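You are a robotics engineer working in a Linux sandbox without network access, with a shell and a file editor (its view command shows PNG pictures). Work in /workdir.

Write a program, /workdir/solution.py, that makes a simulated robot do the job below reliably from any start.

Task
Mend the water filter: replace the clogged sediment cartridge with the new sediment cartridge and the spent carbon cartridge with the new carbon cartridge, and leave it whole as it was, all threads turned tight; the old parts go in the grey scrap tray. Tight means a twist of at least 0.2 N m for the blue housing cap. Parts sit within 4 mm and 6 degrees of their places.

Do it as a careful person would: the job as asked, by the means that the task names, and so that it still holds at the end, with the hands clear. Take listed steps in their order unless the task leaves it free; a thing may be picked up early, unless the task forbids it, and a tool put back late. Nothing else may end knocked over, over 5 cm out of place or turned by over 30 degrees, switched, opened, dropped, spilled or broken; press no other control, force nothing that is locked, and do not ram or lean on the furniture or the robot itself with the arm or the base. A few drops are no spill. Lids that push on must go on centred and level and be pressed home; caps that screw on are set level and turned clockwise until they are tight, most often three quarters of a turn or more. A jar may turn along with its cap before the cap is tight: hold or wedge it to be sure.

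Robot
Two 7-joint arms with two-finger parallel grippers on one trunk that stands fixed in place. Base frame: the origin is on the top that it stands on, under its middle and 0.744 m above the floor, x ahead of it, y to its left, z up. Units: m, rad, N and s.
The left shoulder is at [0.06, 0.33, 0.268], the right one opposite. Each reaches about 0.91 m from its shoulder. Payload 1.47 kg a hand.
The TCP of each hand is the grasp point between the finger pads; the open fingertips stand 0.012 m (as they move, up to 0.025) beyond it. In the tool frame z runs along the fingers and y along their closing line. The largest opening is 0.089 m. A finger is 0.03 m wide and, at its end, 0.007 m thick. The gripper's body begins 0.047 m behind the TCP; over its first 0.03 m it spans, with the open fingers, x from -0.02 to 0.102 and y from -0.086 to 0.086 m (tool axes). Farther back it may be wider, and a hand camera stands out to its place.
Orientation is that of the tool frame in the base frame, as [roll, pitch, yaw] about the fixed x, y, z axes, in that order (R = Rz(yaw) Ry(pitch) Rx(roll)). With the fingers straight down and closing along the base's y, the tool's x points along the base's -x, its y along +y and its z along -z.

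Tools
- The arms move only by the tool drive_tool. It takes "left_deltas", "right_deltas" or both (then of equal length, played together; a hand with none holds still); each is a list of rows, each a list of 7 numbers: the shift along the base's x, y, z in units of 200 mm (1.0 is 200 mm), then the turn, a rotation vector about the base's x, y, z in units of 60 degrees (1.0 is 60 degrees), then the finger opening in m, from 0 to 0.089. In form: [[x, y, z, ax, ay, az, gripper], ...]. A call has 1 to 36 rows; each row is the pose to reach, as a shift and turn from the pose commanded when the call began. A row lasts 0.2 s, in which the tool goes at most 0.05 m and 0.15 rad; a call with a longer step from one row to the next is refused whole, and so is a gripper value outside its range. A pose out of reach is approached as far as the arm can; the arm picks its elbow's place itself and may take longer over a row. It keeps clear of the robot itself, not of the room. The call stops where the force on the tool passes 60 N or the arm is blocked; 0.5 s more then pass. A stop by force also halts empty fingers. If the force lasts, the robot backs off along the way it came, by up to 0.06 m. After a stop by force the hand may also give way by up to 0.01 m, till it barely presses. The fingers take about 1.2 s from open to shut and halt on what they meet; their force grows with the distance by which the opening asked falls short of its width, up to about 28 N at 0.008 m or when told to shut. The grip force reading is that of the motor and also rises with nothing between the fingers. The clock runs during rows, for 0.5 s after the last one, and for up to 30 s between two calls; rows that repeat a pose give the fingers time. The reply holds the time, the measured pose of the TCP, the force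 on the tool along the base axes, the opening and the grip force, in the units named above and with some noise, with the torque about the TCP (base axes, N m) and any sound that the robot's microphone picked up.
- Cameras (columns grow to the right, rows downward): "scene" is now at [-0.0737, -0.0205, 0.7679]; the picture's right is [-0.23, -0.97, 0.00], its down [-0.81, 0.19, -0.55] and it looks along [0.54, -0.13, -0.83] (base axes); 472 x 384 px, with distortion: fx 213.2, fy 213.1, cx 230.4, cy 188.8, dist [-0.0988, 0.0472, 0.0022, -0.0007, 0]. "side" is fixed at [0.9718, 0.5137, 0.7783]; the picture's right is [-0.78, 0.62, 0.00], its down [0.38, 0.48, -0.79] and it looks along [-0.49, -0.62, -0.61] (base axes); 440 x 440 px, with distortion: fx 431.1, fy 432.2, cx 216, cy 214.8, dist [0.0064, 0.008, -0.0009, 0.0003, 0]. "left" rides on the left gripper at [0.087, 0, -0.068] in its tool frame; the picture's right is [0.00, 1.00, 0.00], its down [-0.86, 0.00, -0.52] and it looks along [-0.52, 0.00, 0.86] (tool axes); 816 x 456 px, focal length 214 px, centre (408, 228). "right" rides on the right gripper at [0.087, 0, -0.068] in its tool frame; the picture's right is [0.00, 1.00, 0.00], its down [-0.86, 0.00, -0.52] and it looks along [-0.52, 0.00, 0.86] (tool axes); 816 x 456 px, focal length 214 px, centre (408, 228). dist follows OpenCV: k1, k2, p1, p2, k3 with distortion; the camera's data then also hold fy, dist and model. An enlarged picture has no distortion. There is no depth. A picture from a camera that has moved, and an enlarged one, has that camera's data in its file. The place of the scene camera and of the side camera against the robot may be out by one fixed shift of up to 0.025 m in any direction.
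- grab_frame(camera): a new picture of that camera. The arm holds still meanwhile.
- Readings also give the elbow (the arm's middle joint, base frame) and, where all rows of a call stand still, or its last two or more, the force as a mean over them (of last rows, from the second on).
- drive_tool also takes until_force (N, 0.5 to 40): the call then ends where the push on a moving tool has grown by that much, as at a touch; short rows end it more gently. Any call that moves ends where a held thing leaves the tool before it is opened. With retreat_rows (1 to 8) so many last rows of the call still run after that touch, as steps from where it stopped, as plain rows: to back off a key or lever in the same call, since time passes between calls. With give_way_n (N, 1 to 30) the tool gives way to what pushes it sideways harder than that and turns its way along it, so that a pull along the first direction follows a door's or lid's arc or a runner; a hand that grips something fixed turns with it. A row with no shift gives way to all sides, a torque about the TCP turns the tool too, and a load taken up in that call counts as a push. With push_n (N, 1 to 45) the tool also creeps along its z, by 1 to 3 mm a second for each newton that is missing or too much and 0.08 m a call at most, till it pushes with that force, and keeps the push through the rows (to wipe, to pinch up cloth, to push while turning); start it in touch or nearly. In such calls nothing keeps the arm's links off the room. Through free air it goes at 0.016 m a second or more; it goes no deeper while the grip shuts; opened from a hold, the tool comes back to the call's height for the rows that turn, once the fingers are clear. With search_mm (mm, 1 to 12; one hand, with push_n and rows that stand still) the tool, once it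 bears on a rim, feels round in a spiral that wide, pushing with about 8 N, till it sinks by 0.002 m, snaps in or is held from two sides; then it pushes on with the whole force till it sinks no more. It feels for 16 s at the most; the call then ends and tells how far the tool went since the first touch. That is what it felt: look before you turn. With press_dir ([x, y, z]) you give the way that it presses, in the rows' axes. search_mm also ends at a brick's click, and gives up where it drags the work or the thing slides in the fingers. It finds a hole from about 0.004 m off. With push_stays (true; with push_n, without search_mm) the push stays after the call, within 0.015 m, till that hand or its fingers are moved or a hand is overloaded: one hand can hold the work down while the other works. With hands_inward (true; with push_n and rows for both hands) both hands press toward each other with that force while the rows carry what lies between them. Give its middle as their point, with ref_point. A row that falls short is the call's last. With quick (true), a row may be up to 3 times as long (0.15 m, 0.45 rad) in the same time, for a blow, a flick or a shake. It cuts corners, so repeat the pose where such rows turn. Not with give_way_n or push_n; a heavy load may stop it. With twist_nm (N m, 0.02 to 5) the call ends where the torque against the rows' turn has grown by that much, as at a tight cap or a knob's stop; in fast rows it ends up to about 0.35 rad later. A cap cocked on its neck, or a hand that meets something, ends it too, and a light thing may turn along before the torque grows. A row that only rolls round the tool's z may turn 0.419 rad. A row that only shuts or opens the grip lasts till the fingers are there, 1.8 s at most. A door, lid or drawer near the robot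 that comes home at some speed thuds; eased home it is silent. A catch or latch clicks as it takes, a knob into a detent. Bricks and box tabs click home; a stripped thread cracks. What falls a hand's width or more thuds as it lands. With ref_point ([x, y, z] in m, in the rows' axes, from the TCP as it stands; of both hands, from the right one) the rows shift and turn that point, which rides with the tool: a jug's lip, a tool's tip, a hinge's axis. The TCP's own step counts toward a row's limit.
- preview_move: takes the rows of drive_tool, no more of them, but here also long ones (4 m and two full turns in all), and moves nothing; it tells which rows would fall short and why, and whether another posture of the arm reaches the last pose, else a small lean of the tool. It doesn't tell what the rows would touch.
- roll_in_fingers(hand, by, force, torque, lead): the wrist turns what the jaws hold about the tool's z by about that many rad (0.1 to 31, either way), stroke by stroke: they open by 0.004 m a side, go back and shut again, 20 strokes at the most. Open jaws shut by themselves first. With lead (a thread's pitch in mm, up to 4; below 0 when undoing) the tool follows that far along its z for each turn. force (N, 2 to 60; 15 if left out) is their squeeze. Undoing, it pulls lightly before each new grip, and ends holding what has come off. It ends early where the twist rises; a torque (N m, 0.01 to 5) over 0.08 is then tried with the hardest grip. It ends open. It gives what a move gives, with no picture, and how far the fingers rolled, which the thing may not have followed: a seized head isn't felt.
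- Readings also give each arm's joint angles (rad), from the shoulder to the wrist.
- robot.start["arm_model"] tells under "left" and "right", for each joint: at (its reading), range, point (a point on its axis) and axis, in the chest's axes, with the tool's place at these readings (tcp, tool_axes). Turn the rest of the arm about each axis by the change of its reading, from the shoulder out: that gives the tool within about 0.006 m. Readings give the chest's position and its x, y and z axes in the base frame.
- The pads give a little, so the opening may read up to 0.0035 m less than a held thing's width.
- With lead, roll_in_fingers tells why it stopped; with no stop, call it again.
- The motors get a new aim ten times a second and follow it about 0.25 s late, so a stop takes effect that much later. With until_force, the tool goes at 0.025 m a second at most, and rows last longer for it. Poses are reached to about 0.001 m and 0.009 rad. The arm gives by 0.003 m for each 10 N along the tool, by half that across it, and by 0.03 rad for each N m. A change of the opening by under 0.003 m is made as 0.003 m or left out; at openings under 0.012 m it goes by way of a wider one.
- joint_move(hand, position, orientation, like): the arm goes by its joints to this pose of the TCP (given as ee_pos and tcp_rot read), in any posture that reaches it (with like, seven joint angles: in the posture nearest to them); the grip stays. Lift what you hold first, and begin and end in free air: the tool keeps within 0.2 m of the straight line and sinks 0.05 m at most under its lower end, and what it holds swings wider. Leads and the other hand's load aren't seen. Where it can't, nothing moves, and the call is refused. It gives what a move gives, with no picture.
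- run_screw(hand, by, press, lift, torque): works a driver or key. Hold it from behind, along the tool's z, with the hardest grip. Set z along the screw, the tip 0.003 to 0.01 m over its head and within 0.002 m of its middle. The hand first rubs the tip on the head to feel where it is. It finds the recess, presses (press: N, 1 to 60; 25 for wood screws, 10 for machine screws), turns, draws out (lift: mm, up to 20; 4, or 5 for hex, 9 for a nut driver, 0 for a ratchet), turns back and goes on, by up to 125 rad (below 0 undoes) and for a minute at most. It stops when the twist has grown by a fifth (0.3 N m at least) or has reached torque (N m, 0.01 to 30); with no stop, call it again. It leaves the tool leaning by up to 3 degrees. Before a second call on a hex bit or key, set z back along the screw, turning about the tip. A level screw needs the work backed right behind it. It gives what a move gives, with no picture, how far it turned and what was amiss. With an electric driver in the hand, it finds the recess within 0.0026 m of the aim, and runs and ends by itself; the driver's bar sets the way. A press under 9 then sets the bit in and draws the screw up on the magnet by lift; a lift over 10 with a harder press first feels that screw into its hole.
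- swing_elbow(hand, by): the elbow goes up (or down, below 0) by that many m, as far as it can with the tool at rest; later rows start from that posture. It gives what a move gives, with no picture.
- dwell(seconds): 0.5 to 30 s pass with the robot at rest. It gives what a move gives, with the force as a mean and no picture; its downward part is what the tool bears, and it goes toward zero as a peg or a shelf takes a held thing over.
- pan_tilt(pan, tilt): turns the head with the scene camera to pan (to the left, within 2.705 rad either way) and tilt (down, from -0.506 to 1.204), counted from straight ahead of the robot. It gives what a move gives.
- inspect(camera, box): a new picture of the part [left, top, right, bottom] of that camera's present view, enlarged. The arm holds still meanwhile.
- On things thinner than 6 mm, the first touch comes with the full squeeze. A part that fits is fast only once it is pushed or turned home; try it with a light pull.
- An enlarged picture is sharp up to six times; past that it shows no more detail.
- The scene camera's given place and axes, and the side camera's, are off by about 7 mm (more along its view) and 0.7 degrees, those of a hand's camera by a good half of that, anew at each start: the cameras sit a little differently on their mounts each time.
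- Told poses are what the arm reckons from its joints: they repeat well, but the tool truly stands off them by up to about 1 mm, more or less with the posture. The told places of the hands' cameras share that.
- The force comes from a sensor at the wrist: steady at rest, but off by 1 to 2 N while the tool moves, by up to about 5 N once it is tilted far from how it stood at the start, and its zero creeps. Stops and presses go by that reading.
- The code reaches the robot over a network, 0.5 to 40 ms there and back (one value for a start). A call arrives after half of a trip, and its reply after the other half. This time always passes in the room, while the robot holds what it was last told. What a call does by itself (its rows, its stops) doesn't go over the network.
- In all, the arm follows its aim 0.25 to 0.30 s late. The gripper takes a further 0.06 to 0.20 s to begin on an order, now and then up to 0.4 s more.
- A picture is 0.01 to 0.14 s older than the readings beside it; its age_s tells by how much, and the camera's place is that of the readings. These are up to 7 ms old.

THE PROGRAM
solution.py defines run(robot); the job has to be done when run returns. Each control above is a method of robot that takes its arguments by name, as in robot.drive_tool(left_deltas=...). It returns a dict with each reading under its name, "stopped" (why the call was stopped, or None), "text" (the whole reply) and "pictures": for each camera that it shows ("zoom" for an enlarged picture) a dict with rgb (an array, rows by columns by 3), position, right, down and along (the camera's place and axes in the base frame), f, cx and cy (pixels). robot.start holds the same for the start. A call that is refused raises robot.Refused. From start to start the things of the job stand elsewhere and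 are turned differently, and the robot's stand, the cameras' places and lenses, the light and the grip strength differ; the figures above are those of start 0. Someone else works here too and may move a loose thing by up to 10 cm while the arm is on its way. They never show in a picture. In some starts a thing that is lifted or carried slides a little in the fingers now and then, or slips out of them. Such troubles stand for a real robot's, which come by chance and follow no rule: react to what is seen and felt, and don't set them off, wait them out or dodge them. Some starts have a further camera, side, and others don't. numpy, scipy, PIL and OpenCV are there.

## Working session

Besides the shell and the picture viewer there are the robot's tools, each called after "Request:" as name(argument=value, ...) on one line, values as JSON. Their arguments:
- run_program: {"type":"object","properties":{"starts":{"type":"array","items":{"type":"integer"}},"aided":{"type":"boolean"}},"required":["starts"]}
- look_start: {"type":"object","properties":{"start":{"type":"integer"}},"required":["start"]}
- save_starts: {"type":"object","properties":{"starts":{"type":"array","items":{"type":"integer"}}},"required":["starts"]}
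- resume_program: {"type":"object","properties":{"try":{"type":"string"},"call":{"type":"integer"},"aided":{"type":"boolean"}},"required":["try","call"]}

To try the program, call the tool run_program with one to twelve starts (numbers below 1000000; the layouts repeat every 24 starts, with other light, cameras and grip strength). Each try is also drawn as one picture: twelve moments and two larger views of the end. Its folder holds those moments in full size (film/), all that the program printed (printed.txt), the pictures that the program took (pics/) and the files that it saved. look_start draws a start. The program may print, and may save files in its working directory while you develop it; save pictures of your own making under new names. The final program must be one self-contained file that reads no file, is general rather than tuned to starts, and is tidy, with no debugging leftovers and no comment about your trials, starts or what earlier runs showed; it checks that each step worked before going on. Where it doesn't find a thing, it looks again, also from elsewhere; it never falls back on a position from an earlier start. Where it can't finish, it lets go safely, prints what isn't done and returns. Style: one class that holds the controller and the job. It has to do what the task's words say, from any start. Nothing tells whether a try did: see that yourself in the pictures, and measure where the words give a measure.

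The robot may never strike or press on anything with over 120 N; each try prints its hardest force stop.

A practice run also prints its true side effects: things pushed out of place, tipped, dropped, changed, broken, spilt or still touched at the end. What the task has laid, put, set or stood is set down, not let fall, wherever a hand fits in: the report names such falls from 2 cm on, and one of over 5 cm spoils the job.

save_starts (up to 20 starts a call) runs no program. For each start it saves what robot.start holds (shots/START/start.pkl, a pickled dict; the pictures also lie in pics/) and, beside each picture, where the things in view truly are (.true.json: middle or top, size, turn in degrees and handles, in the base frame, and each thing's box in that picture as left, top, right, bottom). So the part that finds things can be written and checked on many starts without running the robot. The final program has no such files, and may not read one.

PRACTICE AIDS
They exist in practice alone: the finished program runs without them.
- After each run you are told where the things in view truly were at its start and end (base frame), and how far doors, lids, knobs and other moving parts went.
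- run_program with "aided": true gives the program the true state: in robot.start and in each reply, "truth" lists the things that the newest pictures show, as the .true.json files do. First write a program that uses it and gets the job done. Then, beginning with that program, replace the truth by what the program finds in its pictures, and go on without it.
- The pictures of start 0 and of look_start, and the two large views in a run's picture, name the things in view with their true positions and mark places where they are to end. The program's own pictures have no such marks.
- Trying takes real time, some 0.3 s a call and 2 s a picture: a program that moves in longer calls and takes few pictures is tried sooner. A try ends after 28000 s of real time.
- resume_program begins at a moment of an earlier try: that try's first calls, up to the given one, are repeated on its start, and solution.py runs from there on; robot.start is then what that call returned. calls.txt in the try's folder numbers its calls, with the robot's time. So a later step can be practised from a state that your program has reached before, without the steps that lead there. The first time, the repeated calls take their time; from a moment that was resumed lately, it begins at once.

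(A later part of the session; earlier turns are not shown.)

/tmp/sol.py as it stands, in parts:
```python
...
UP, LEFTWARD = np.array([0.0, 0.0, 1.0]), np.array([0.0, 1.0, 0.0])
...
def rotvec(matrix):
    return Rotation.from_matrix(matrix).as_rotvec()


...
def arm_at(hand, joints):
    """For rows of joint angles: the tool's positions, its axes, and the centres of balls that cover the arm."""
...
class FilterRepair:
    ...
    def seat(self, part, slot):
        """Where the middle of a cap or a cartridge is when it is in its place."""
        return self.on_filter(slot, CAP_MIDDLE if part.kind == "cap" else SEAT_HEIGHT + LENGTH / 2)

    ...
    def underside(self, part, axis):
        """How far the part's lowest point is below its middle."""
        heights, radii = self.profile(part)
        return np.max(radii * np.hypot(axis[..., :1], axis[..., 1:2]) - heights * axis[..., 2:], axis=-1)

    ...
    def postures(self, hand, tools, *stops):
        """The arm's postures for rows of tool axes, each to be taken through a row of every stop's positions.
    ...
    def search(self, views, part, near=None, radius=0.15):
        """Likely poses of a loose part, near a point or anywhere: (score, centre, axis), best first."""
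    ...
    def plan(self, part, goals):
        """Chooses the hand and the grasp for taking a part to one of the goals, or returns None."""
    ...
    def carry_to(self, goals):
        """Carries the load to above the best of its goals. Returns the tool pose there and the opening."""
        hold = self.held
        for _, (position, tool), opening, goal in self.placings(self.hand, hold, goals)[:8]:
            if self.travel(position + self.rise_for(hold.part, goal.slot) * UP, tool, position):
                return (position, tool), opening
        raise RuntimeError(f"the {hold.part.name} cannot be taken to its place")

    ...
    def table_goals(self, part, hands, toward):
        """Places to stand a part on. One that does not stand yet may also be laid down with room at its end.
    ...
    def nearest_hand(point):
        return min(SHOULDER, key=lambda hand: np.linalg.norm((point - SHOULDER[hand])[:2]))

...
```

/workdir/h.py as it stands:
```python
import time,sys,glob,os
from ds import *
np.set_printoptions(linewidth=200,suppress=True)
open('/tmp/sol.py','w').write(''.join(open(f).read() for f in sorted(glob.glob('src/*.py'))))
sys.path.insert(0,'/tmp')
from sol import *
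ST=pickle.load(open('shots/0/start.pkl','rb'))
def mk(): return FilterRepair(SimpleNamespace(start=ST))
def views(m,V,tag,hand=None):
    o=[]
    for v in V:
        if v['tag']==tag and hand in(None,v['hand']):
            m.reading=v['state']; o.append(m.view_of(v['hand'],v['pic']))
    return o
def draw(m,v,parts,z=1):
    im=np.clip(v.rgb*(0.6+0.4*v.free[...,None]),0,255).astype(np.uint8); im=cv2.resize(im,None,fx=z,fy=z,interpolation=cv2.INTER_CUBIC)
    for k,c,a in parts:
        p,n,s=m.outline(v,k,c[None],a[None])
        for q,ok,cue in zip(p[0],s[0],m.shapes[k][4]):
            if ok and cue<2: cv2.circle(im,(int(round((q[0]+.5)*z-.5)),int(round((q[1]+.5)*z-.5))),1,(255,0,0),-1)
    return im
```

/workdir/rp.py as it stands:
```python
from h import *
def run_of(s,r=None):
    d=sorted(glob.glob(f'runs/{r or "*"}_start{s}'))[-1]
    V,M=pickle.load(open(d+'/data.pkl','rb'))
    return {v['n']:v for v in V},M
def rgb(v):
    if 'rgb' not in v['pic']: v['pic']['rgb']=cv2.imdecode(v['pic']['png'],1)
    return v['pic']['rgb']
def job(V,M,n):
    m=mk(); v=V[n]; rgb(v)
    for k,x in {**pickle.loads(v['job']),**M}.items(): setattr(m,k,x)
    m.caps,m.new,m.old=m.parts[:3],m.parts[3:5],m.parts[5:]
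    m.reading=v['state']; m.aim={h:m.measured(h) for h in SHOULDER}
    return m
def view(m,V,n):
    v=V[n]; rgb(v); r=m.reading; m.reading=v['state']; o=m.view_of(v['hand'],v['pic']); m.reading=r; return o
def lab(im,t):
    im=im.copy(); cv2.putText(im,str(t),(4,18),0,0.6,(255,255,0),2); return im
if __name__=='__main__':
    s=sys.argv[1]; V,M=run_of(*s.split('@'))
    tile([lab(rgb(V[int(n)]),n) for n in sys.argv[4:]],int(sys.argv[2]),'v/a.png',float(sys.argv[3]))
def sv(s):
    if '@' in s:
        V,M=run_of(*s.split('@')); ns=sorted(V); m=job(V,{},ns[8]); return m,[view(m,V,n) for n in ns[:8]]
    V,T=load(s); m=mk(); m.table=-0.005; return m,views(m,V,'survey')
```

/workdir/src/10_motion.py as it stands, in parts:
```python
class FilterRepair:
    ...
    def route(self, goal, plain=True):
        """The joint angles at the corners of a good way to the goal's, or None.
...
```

```bash
cd /workdir && cat > t33.py <<'E'
from rp import *
import re
R=[]
for d in sorted(glob.glob('runs/02[578]_start*')):
    if not os.path.exists(d+'/log.txt'): continue
    L=open(d+'/log.txt').read().split('\n'); V,M=run_of(d.split('start')[1],d[5:8]); lie=False
    for i,l in enumerate(L):
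        g=re.search(r'#(\d+) pic',l)
        if g: pic=int(g[1])
        g=re.search(r'= plan <(.*?) \[.*?\] \[(.*?)\]>',l)
        if g: name=g[1]; lie=float(g[2].split()[2])<0.95 and 'cap' not in name
        if '= carry_to' in l and lie:
            lie=False; m=job(V,M,pic); p=[x for x in m.parts if x.name==name][0]; to=m.seat(p,p.home)
            goals=m.table_goals(p,[m.nearest_hand(p.centre),m.nearest_hand(to)],(to+p.centre)/2); g=m.plan(p,goals)
            if not g: print('noplan',d); continue
            hand=m.hand=g.hand; pos,tool=g.pose; q,c=m.postures(hand,tool[None],pos[None]+0.05*UP,pos[None]); q0=q[c.argmin(),0]; c0=c.min()
            m.held=g.hold; m.reading={hand+'_joint angles':q0,hand+'_width':0.045}; m.aim[hand]=pos+0.05*UP,tool; got=[]
            def sw(j,pose=None):
                c=m.route(j); got.append(c); return c is not None
            m.swing_to=sw; m.in_reach=lambda x:True
            (pp,tt),_=m.carry_to(goals); c=got[-1]; c1=m.postures(hand,tt[None],pp[None])[1].min()
            path=np.vstack([np.linspace(a,b,int(np.abs(b-a).sum()*30)+2) for a,b in zip(c,c[1:])]); P,T,B=arm_at(hand,path)
            C=P+T@m.held.centre; z=C[:,2]-m.underside(p,T@m.held.axis)-m.table
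            R.append((z.max(),z.mean(),np.linalg.norm(np.diff(P,axis=0),axis=1).sum(),g.cost,c1,g.hold.bite,np.linalg.norm(rotvec(tt@tool.T)),(tt@g.hold.axis)[2]))
            if len(sys.argv)>1: print(d[14:],np.round(R[-1],2),(c[-1]-c[0]).round(1))
print(np.mean(R,axis=0).round(3))
E
python3 t33.py v
```

```text
106 [0.19 0.14 1.11 3.25 0.87 0.04 3.11 1.  ] [-0.4 -0.4  0.6  0.5 -0.1  0.1  3.1]
111 [0.14 0.05 0.47 1.25 0.53 0.06 2.1  1.  ] [-0.3  0.   0.   0.6 -0.7 -1.8 -1.3]
135 [0.24 0.15 0.73 1.29 0.52 0.06 1.84 1.  ] [-0.3 -0.   0.   0.6 -0.6 -1.9 -0.9]
159 [0.14 0.05 0.45 0.95 0.52 0.06 2.06 1.  ] [-0.3  0.1  0.   0.4 -0.8 -1.6 -1.2]
63 [0.4  0.15 0.99 4.02 0.5  0.03 1.77 1.  ] [-0.3 -0.1  0.   0.5 -0.9 -1.5 -0.7]
218 [0.09 0.05 0.22 0.72 0.32 0.06 1.8  1.  ] [-0.8  0.2  0.6 -0.7  0.9  1.  -1.7]
218 [0.24 0.18 1.02 1.02 1.13 0.06 1.3  1.  ] [-1.   0.3  0.6 -0.  -2.  -0.2  1.6]
219 [0.23 0.2  0.51 0.22 0.32 0.06 2.64 1.  ] [ 0.5  0.2  0.  -0.1 -0.8  0.7 -1.7]
221 [0.14 0.07 0.41 2.14 1.11 0.04 1.65 1.  ] [-0.3 -0.4  0.   0.5  1.8  0.4 -1. ]
221 [0.2  0.13 0.41 1.96 0.92 0.03 2.61 1.  ] [ 0.2 -0.3 -0.6  0.9  0.3 -1.7  2.4]
222 [0.13 0.06 0.59 0.15 1.27 0.06 2.66 1.  ] [-0.8  0.7  0.6  0.2 -1.9 -1.7 -0.9]
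223 [0.09 0.05 0.45 0.55 0.77 0.06 2.36 1.  ] [ 0.8  0.4  0.   0.   2.  -1.7  0.8]
223 [0.17 0.08 0.66 0.16 1.09 0.06 2.85 1.  ] [-0.3  0.4  0.6  0.6 -1.6 -1.9 -1.1]
226 [0.44 0.24 1.36 2.62 0.87 0.03 3.02 1.  ] [-0.4 -0.4  0.6  0.5 -0.1  0.1  3. ]
228 [0.09 0.04 0.4  1.03 0.35 0.06 1.88 1.  ] [-0.4 -0.   0.6 -0.3  1.1  0.7 -1.6]
229 [0.2  0.16 0.65 0.45 0.58 0.06 3.09 1.  ] [ 0.3 -0.1  0.6  0.  -0.3  1.  -2.2]
230 [0.14 0.06 0.42 1.12 0.32 0.06 1.63 1.  ] [-0.   0.1  0.  -0.7  0.5  2.2  0.2]
231 [0.14 0.05 0.46 1.55 0.5  0.04 1.99 1.  ] [-0.3 -0.1  0.   0.5 -0.7 -1.6 -1.1]
[0.19  0.106 0.627 1.357 0.694 0.049 2.244 1.   ]
```

```bash
cd /workdir && ls && cat mk.sh && wc -l src/*.py && cat src/00_head.py src/10_motion.py
```

```text
base.py
data
dev.py
ds.py
e1.py
e2.py
e3.py
e4.py
e5.py
ed.py
exp1.py
exp2.py
exp3.py
exp4.py
exp5.py
exp6.py
fallback_1.py
final.py
h.py
lg.sh
lj.sh
lo.sh
m2.py
mk.sh
mont.py
pics
rp.py
rs.py
runs
shots
solution.py
src
src_b1
src_b2
src_b3
src_b4
src_b5
src_old
start0
t1.py
t10.py
t11.py
t12.py
t13.py
t14.py
t15.py
t16.py
t17.py
t2.py
t20.py
t21.py
t22.py
t23.py
t24.py
t25.py
t26.py
t27.py
t28.py
t29.py
t3.py
t30.py
t31.py
t32.py
t33.py
t4.py
t5.py
t6.py
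t7.py
t8.py
t9.py
tab.py
tq.py
v
#!/bin/bash
cd /workdir; cat src/*.py > final.py; if [ "$1" = final ]; then cp final.py solution.py; else cat final.py dev.py $1 > solution.py; fi; python3 -c "import ast;ast.parse(open('solution.py').read())"; wc -l final.py
  259 src/00_head.py
  184 src/10_motion.py
  180 src/20_model.py
  204 src/30_vision.py
  232 src/40_find.py
  128 src/50_look.py
  250 src/60_handle.py
  292 src/70_job.py
 1729 total
"""Replaces the sediment and carbon cartridges of a three stage water filter.

The hand cameras find the parts by matching the outlines of turned shapes in several views.
Grasps and paths are chosen against a model of what stands on the table, and each step is
checked by sight or touch before the next one begins.
"""
import itertools
import warnings
from types import SimpleNamespace

import cv2
import numpy as np
from scipy.optimize import least_squares
from scipy.spatial.transform import Rotation

UP, LEFTWARD = np.array([0.0, 0.0, 1.0]), np.array([0.0, 1.0, 0.0])

# The robot (m, rad). Each link of an arm is a vector in that link's own axes.
SHOULDER = {"left": np.array([0.06, 0.33, 0.268]), "right": np.array([0.06, -0.33, 0.268])}
OTHER = {"left": "right", "right": "left"}
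JOINT_SIGNS = {"left": np.array([-1, 1, -1, 1, -1, 1, -1]), "right": np.ones(7)}
UPPER_ARM, FOREARM, HAND = np.array([[0.0525, 0, 0.293], [-0.0775, 0, 0.3425], [-0.076, 0, 0.247]])
ARM_RADIUS = 0.048
WIDEST = 0.089
HAND_CAMERA = np.array([0.087, 0.0, -0.068])
FINGERS_DOWN = np.diag([1.0, -1.0, -1.0])

# How far the tool gives to a sideways push, beyond what its readings show (m per N).
GIVE = 0.00015

# For each joint, the range that is comfortable and the range that is allowed.
EASY_RANGE = np.array([[-1.6, -1.0, -1.0, 1.2, -2.0, -1.0, -2.0], [1.6, 1.2, 1.0, 2.6, 2.0, 2.1, 2.0]])
FULL_RANGE = np.array([[-2.1, -1.6, -2.0, 0.58, -2.6, -1.55, -2.9], [2.1, 1.7, 2.0, 3.05, 2.6, 2.6, 2.9]])

# The most that each joint turns in one call of joint_move.
LONGEST_HOP = np.array([0.9, 0.9, 0.9, 0.9, 0.9, 0.9, 2.0])

# How far a hand may rise to pass over things, and the room it seeks for arm, fingers, body and load (m).
RISES = (0.0, 0.04, 0.09, 0.16, 0.28)
BERTHS = np.array([0.045, 0.04, 0.04, 0.028])

# Joint angles of either arm: waiting at the side, and looking over the table.
REST = np.array([0.24, -0.37, -0.6, 1.77, -0.2, 1.67, 0.2])
SURVEY = np.array([[0.33, -0.86, -0.35, 2.35, -0.38, 1.29, 0.35], [0.3, 0.05, -0.52, 1.65, 0.03, 1.15, -0.02],
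                   [0.4, 0.0, 0.0, 1.77, 0.0, 0.92, 0.0], [0.85, -0.48, 0.0, 2.06, 0.0, 1.56, 0.0]])

# The corners of the space that a hand stays in for a close look (m); what stands beside the table is unknown.
LOOK_SPACE = np.array([[0.12, -0.46, 0.0], [0.9, 0.46, 0.6]])

# The parts' proportions (m); all are multiplied by the scale measured on the filter.
LENGTH, RADIUS, BORE = 0.120, 0.0221, 0.0074
CAP_HEIGHT, CAP_RADIUS = 0.068, 0.0323
KNOB_HEIGHT, KNOB_RADIUS = 0.021, 0.0202
SPACING = 0.0843
SEAT_HEIGHT, RIM_HEIGHT, CAP_MIDDLE = 0.031, 0.122, 0.145
HOUSING_RADIUS = 0.029
INLET = (-0.36, 0.04, 0.052)

# The other things on the table (m).
TRAY_HALF_SIZES, LEAFLET_HALF_SIZES = (0.102, 0.131, 0.018), (0.21, 0.15, 0.008)

# The thread's rise per radian and in all (m); the twist that counts as tight, and that aimed at (N m).
THREAD_LEAD, THREAD_DEPTH = 0.004 / (2 * np.pi), 0.008
TIGHT, FIRM = 0.25, 0.45

# How deep a knob is gripped (m), and how far the wrist rolls to each side in a stroke (rad).
KNOB_BITE, STROKE = 0.016, 2.3

# How far off a part the hand waits, and how far it pushes one that it cannot grip (m).
STAND_OFF, PUSH = 0.065, 0.06

# The filter's housings, in their order.
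STAGES = ("sediment", "carbon", "resin")

# How the cartridges look: the colour of the body, that of the ends, and the ends' chamfer.
LOOKS = {"new sediment cartridge": ("white", "white", 0.002),
         "new carbon cartridge": ("black", "green", 0.0),
         "clogged sediment cartridge": ("brown", "brown", 0.002),
         "spent carbon cartridge": ("grey", "olive", 0.0)}

# What a shape is recognised by: two kinds of edges, then colours. A shape's score is the product
# of its cues' scores; those listed with a floor and a power count for less than the others.
CUES = ["ring", "side", "blue", "green", "black", "white", "brown", "grey", "olive", "hollow", "inside", "outside"]
CUE_WEIGHTS = {"ring": (0.1, 0.8), "side": (0.1, 0.5), "hollow": (0.1, 0.5), "outside": (0.1, 0.5)}
RECOGNISED, CERTAIN = 0.22, 0.42

# The table map: its corner, cell size and cell counts along x and y.
MAP_CORNER, MAP_CELL, MAP_SHAPE = np.array([-0.1, -0.8]), 0.004, (290, 400)


def unit(v):
    return v / np.maximum(np.linalg.norm(v, axis=-1, keepdims=True), 1e-9)


def turn(rotvec):
    return Rotation.from_rotvec(rotvec).as_matrix()


def rotvec(matrix):
    return Rotation.from_matrix(matrix).as_rotvec()


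def heading(angle):
    return np.stack([np.cos(angle), np.sin(angle), 0 * angle], axis=-1)


def frame_about(axis):
    """Axes whose z is the given one and whose x is level."""
    x = unit(np.cross(UP, axis) + [1e-6, 0, 0])
    return np.column_stack([x, np.cross(axis, x), axis])


def link_frames(angles):
    """The axes of an arm's links, from the shoulder out, for an array of angles for each joint."""
    turns = [turn(angle[:, None] * (LEFTWARD if i % 2 else UP)) for i, angle in enumerate(angles)]
    return list(itertools.accumulate(turns, np.matmul))


def arm_at(hand, joints):
    """For rows of joint angles: the tool's positions, its axes, and the centres of balls that cover the arm."""
    frames, shoulder = link_frames((joints * JOINT_SIGNS[hand]).T), SHOULDER[hand]
    elbow = shoulder + frames[2] @ UPPER_ARM
    balls = [shoulder + frames[1] @ [0, aside, along]
             for aside, along in ((0.07, 0), (0.07, 0.04), (0.06, 0.08), (0, 0.16), (0, 0.24))]
    balls += [elbow, elbow - 0.06 * frames[3][:, :, 1]]
    balls += [elbow + frames[3] @ (FOREARM * [1, 1, share]) for share in np.linspace(0.2, 1, 5)]
    return elbow + frames[3] @ FOREARM + frames[5] @ HAND, frames[6] * [-1, -1, 1], np.stack(balls, axis=1)


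def joints_for(hand, positions, tools, q3, bend):
    """Joint angles for tool poses, given for each the third joint's angle and the sign of the sixth.

    The arm is solved for an assumed place of the wrist, which is then corrected in turn.
    """
    flanges, positions = tools * [-1, -1, 1], positions - SHOULDER[hand]
    upper, fore = np.linalg.norm([UPPER_ARM, FOREARM], axis=1)
    wrist, swivel = positions - HAND[2] * tools[:, :, 2], turn(q3[:, None] * UP)
    for _ in range(8):
        q4 = (np.arccos(np.clip((np.sum(wrist ** 2, axis=1) - upper ** 2 - fore ** 2) / (2 * upper * fore), -1, 1))
              + np.arccos(UPPER_ARM @ FOREARM / (upper * fore)))
        x, y, z = np.einsum("nij,nj->in", swivel, UPPER_ARM + turn(q4[:, None] * LEFTWARD) @ FOREARM)
        ahead = np.sqrt(np.maximum(wrist[:, 0] ** 2 + wrist[:, 1] ** 2 - y ** 2, 0))
        q1 = np.arctan2(wrist[:, 1], wrist[:, 0]) - np.arctan2(y, ahead)
        q2 = np.arctan2(ahead, wrist[:, 2]) - np.arctan2(x, z)
        rest = link_frames([q1, q2, q3, q4])[3].transpose(0, 2, 1) @ flanges
        q7 = np.arctan2(bend * rest[:, 2, 1], -bend * rest[:, 2, 0])
        wrist = positions - flanges @ turn(-q7[:, None] * UP) @ HAND
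    q5, q6 = np.arctan2(bend * rest[:, 1, 2], bend * rest[:, 0, 2]), bend * np.arccos(np.clip(rest[:, 2, 2], -1, 1))
    return np.column_stack([q1, q2, q3, q4, q5, q6, q7]) * JOINT_SIGNS[hand]


def solid(centre, frame, half_sizes, radius=0.0, wall=0.0):
    """A box whose upright edges are rounded out by radius; with a wall it is open at both ends."""
    return SimpleNamespace(centre=centre, frame=frame, half=np.array(half_sizes), radius=radius, wall=wall)


def distance_to(body, points):
    """The signed distance of points from a solid."""
    local = (points - body.centre).reshape(-1, 3) @ body.frame
    x, y, z = (np.abs(local) - body.half).T
    aside = np.hypot(np.maximum(x, 0), np.maximum(y, 0)) + np.minimum(np.maximum(x, y), 0) - body.radius
    if body.wall:
        aside = np.maximum(aside, -aside - body.wall)
    outside = np.hypot(np.maximum(aside, 0), np.maximum(z, 0))
    return (outside + np.minimum(np.maximum(aside, z), 0)).reshape(points.shape[:-1])


def cell_distances(mask):
    """For each cell of the map, how far it is from the nearest one outside the mask."""
    return cv2.distanceTransform(mask.astype(np.uint8), cv2.DIST_L2, 5) * MAP_CELL


def lattice(*ranges):
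    return np.stack(np.meshgrid(*ranges, indexing="ij"), axis=-1)


def fingertip(width):
    """How far the fingertips stand beyond the TCP; they swing out as the jaws close."""
    return np.sqrt(0.055 ** 2 - ((width - 0.018) / 2) ** 2) - 0.030


def hand_boxes(width):
    """The hand as boxes (x, y and z ranges in tool axes): first the jaws, then the body."""
    tip, gap = fingertip(width), width / 2
    jaw = [((-0.015, 0.015), (gap, gap + 0.008), (tip - 0.02, tip)),
           ((-0.015, 0.015), (gap, gap + 0.014), (tip - 0.045, tip - 0.02)),
           ((-0.015, 0.015), (gap, gap + 0.028), (tip - 0.056, tip - 0.045)),
           ((-0.016, 0.016), (0.0, gap + 0.041), (-0.08, tip - 0.056))]
    return jaw + [(x, (-y[1], -y[0]), z) for x, y, z in jaw] + [
        ((-0.022, 0.04), (-0.05, 0.05), (-0.077, -0.047)),
        ((-0.04, 0.04), (-0.055, 0.055), (-0.14, -0.077)),
        ((0.04, 0.112), (-0.024, 0.024), (-0.12, -0.05)),
        ((-0.042, 0.042), (-0.042, 0.042), (-0.28, -0.14))]


def hand_points(width):
    """Points on the surface of the fingers, and points on that of the rest of the hand."""
    shells = []
    for box in hand_boxes(width):
        grid = lattice(*[np.linspace(low, high, 2 + int((high - low) / 0.0199)) for low, high in box])
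        shell = np.ones(grid.shape[:3], bool)
        shell[1:-1, 1:-1, 1:-1] = False
        shells.append(grid[shell])
    return np.concatenate(shells[0:3] + shells[4:7]), np.concatenate(shells[3:4] + shells[7:])[::2]


def shape_points(kind):
    """Sample points of a part's outline and colours, one column each.

    The rows are: height on the axis, radius, place on the arc (-1 to 1), whether it is the
    far arc, the index of its cue in CUES, the end that must face the camera (or 0), and the
    least slope of the line of sight toward that end.
    """
    rows = []

    def arc(height, radius, count, far=0, face=0, cue="ring", slope=0.2):
        for place in np.linspace(-1, 1, 2 * count + 1)[1::2]:
            rows.append((height, radius, place, far, CUES.index(cue), face, slope * abs(face)))

    def sides(heights, radius, face=0):
        rows.extend((h, radius, place, 0, CUES.index("side"), face, -0.4) for h in heights for place in (-1, 1))

    if kind == "cap":
        top = CAP_HEIGHT / 2
        shoulder = top - KNOB_HEIGHT
        for height, face in ((-top, -1), (shoulder - 0.001, 1)):
            arc(height, CAP_RADIUS, 9)
            arc(height, CAP_RADIUS, 9, 1, face)
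        for far, slope in ((0, -1.2), (1, 0.2)):
            arc(top - 0.001, KNOB_RADIUS, 9, far, 1, slope=slope)
        sides(np.linspace(-top + 0.005, shoulder - 0.005, 5), CAP_RADIUS)
        sides([top - 0.005, top - 0.011], KNOB_RADIUS, 1)
        for height in (-0.026, -0.008, 0.01):
            arc(height, CAP_RADIUS, 3, cue="blue")
        arc(top, 0.012, 3, 1, 1, "blue")
        arc(top, 0.008, 3, 1, 1, "outside", 0.6)
        arc(0.0, 0.001, 1, 1, 1, "blue", -0.7)
        arc(-top, CAP_RADIUS - 0.002, 3, 1, -1, "blue", 1.0)
        for far in (0, 1):
            arc(-top, CAP_RADIUS - 0.004, 4, far, -1)
            arc(-top, 0.01, 2, far, -1, "inside")
        return np.array(rows, np.float32).T

    body, ends, chamfer = LOOKS[kind]
    for end in (-1, 1):
        height = end * LENGTH / 2
        arc(height, RADIUS - chamfer, 4)
        arc(height, RADIUS - chamfer, 4, 1, end)
        for far in (0, 1):
            arc(height, BORE, 3, far, end)
            arc(height, 0.014, 2, far, end, ends)
            arc(height, 0.002, 1, far, end, "hollow")
        arc(height - end * 0.006, RADIUS, 2, cue=ends)
    sides(np.linspace(-0.05, 0.05, 6), RADIUS - 0.0005)
    for height in (-0.035, 0.0, 0.035):
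        arc(height, RADIUS, 2, cue=body)
    return np.array(rows, np.float32).T


class FilterRepair:
    """The controller of both arms, and the job. A RuntimeError means that a step went wrong."""

    def __init__(self, robot):
        self.robot = robot
        self.reading = robot.start
        self.random = np.random.default_rng(0)
        self.opening = {hand: WIDEST for hand in SHOULDER}
        self.mount = {hand: np.zeros(6) for hand in SHOULDER}
        self.shapes = {kind: shape_points(kind) for kind in ["cap", *LOOKS]}
        self.hand = "left"
        self.aim = {hand: self.measured(hand) for hand in SHOULDER}
        self.held = None
        self.scale, self.table = 1.03, 0.0
        self.filter = self.tray = None
        self.scenery = [solid(np.array([0.6, 0.0, 0.0]), np.eye(3), (0.38, 0.6, 0.26))]
        self.plain = np.ones(MAP_SHAPE)
        self.setbacks = 0
        self.failed_grasps = []

        def part(name, kind, slot, home):
            """slot is the housing that the part is in or on, and home the one where it belongs."""
            return SimpleNamespace(name=name, kind=kind, slot=slot, home=home, centre=None, axis=UP)

        self.caps = [part(f"{stage} housing's cap", "cap", slot, slot) for slot, stage in enumerate(STAGES)]
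        self.new = [part(kind, kind, None, slot) for slot, kind in enumerate(list(LOOKS)[:2])]
        self.old = [part(kind, kind, slot, None) for slot, kind in enumerate(list(LOOKS)[2:])]
        self.parts = self.caps + self.new + self.old

    # ------------------------------------------------------------------ moving the working hand

    def measured(self, hand=None):
        hand = hand or self.hand
        return (np.array(self.reading[hand + "_ee_pos"]),
                Rotation.from_euler("xyz", self.reading[hand + "_tcp_rot"]).as_matrix())

    def sensed(self, name):
        return np.array(self.reading[f"{self.hand}_{name}"])

    def still_holds(self):
        return self.sensed("width") > self.held.width - 0.012 and self.sensed("grasp_force") > 8

    def note(self, reading):
        """Takes in the reply to a move, and tells whether the move was stopped."""
        self.reading = reading
        if reading["stopped"]:
            self.aim[self.hand] = self.measured()
        if self.held and not self.still_holds():
            raise RuntimeError(f"the {self.held.part.name} slipped out of the fingers")
        return bool(reading["stopped"])

    def rows_to(self, poses):
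        position, tool = self.aim[self.hand]
        return np.array([[*(p - position) / 0.2, *rotvec(r @ tool.T) * 3 / np.pi, self.opening[self.hand]]
                         for p, r in poses])

    def send(self, rows, **options):
        """One call of drive_tool. Keeps track of the commanded pose, from which the rows count."""
        reading = self.robot.drive_tool(**{self.hand + "_deltas": rows.tolist()}, **options)
        position, tool = self.aim[self.hand]
        self.aim[self.hand] = position + 0.2 * rows[-1, :3], turn(rows[-1, 3:6] * np.pi / 3) @ tool
        return self.note(reading)

    def move(self, position, tool=None, step=0.03, **options):
        """Goes straight to a pose, by step metres a row. Tells whether it was stopped or fell short."""
        start, axes = self.aim[self.hand]
        swing = np.zeros(3) if tool is None else rotvec(tool @ axes.T)
        count = 1 + int(max(np.linalg.norm(position - start) / step, np.linalg.norm(swing) / 0.12))
        shares = np.linspace(0, 1, min(count, 36) + 1)[1:]
        rows = self.rows_to([(start + share * (position - start), turn(share * swing) @ axes) for share in shares])
        if self.send(rows, **options) or np.linalg.norm(self.measured()[0] - position) > 0.005:
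            self.aim[self.hand] = self.measured()
            return True
        return False

    def shift(self, offset, **options):
        return self.move(self.aim[self.hand][0] + offset, **options)

    def grip(self, opening):
        self.opening[self.hand] = min(opening, WIDEST)
        self.send(self.rows_to([self.aim[self.hand]] * 3))

    def spin(self, angle, step, lead=0.0, **options):
        """Rolls the upright tool anticlockwise, by step radians a row, rising by lead metres a radian."""
        angles = np.linspace(0, angle, 2 + int(abs(angle) / step))[1:37]
        rows = [[0, 0, a * lead / 0.2, 0, 0, a * 3 / np.pi, self.opening[self.hand]] for a in angles]
        return self.send(np.array(rows), **options)

    def in_reach(self, poses):
        """Asks the robot whether the hand can go through the poses on straight lines."""
        rows = self.rows_to(poses).tolist()
        return not rows or "every row is in reach" in self.robot.preview_move(**{self.hand + "_deltas": rows})["text"]

    def route(self, goal, plain=True):
        """The joint angles at the corners of a good way to the goal's, or None.

        The plain ways only raise the shoulder near their ends; the others take random detours.
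        """
        ends, ways = np.array([self.sensed("joint angles"), goal]), []
        reach = np.linalg.norm((arm_at(self.hand, ends)[0] - SHOULDER[self.hand])[:, :2], axis=1)
        rises = np.array(sorted(itertools.product(RISES, repeat=2), key=sum)) * (1 if self.held else 1.6)
        raised = -np.minimum(rises / reach, 0.9)[..., None] * np.eye(7)[1]
        detours = np.tile(raised[5:], (3, 1, 1)) + self.random.normal(0, 0.25, (60, 2, 7))
        for count, offsets in enumerate([*raised, *detours] if plain else detours):
            corners = np.vstack([ends[0], np.clip(ends + offsets, *FULL_RANGE), ends[1]])
            cost, roomy = self.rate_way(corners)
            ways += [(cost, corners)] if np.isfinite(cost) else []
            if roomy or (count > 23 and len(ways) > 3):
                break
        return min(ways, key=lambda way: way[0])[1] if ways else None

    def rate_way(self, corners):
        """A way's cost, which is low if it is short, keeps clear of things and carries its load low.

        Also tells whether the way is so roomy that there is no need to look for a better one.
        """
        steps = np.cumsum([0, *np.abs(np.diff(corners, axis=0)) @ [24, 24, 18, 18, 8, 10, 4]])
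        path = [np.interp(np.linspace(0, steps[-1], int(steps[-1]) + 2), steps, angles) for angles in corners.T]
        (positions, tools, balls), width = arm_at(self.hand, np.transpose(path)), self.sensed("width")
        each = np.array([self.arm_room(self.hand, balls), *self.gaps(positions, tools, width, self.held)])
        gaps, lack = each.min(axis=0), np.max(BERTHS[:len(each)] - each.T, axis=1)
        if gaps.min() <= min(np.clip(gaps[-1] - 0.002, 0.001, 0.006), gaps[0] - 0.002):
            return np.inf, False
        cost = 1 + (np.maximum(lack, 0) / 0.005) ** 3 + 3 * self.shoulder_strain(balls)
        if self.held:
            cost += (positions[:, 2] / 0.15) ** 2
        return cost.sum(), lack.max() < max(0, lack[0] + 0.001, lack[-1] + 0.001) < 0.02

    def swing_to(self, joints, pose=None):
        """Goes by the joints to a posture, ending at the tool pose if one is given. Tells whether there was a way."""
        for plain in (True, False, False):
            corners = self.route(joints, plain)
            if corners is None:
                break
            hops = np.vstack([np.linspace(a, b, int(np.max(np.abs(b - a) / LONGEST_HOP)) + 2)[1:]
                              for a, b in zip(corners, corners[1:]) if np.any(a != b)] or [joints])
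            poses = list(zip(*arm_at(self.hand, hops)[:2]))
            if all(self.hop(like, *stop) for like, stop in zip(hops, poses[:-1] + [pose or poses[-1]])):
                return True
        return False

    def hop(self, joints, position, tool):
        """One call of joint_move. Tells whether the robot took it."""
        with warnings.catch_warnings():
            warnings.simplefilter("ignore", UserWarning)
            orientation = Rotation.from_matrix(tool).as_euler("xyz")
        try:
            reading = self.robot.joint_move(hand=self.hand, position=position.tolist(),
                                            orientation=orientation.tolist(), like=joints.tolist())
        except self.robot.Refused:
            return False
        self.aim[self.hand] = position, tool
        if self.note(reading):
            self.mark_obstacle(position)
            raise RuntimeError(f"the arm was stopped: {reading['stopped']}")
        return True

    def mark_obstacle(self, target):
        """After a stop: something stands in the hand's way to the target, or else the arm needs a wider berth."""
        here = self.measured()[0]
        if "force" in self.reading["stopped"]:
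            ahead = (here + 0.09 * unit((target - here) * [1, 1, 0])) * [1, 1, 0]
            self.scenery.append(solid(ahead, np.eye(3), (0, 0, here[2]), 0.02))
        else:
            for body in self.scenery:
                body.half = body.half + 0.015

    def travel(self, position, tool, *later):
        """Goes to a tool pose, in a posture from which it can shift to later positions. Tells whether it could."""
        joints, costs = self.postures(self.hand, tool[None], *[stop[None] for stop in (position, *later)])
        costs = costs[:, 0] + 0.15 * np.abs(joints[:, 0] - self.sensed("joint angles")).sum(axis=1)
        return any(self.swing_to(joints[i, 0], (position, tool)) and self.in_reach([(stop, tool) for stop in later])
                   for i in np.argsort(costs)[:3] if costs[i] < costs.min() + 3)

    def assume(self, joints):
        if not self.swing_to(joints):
            raise RuntimeError("there is no free way for the arm")

    def use(self, hand):
        """Makes this the working hand; the other one waits at its side."""
        if hand != self.hand:
            self.assume(REST)
            self.hand = hand
```

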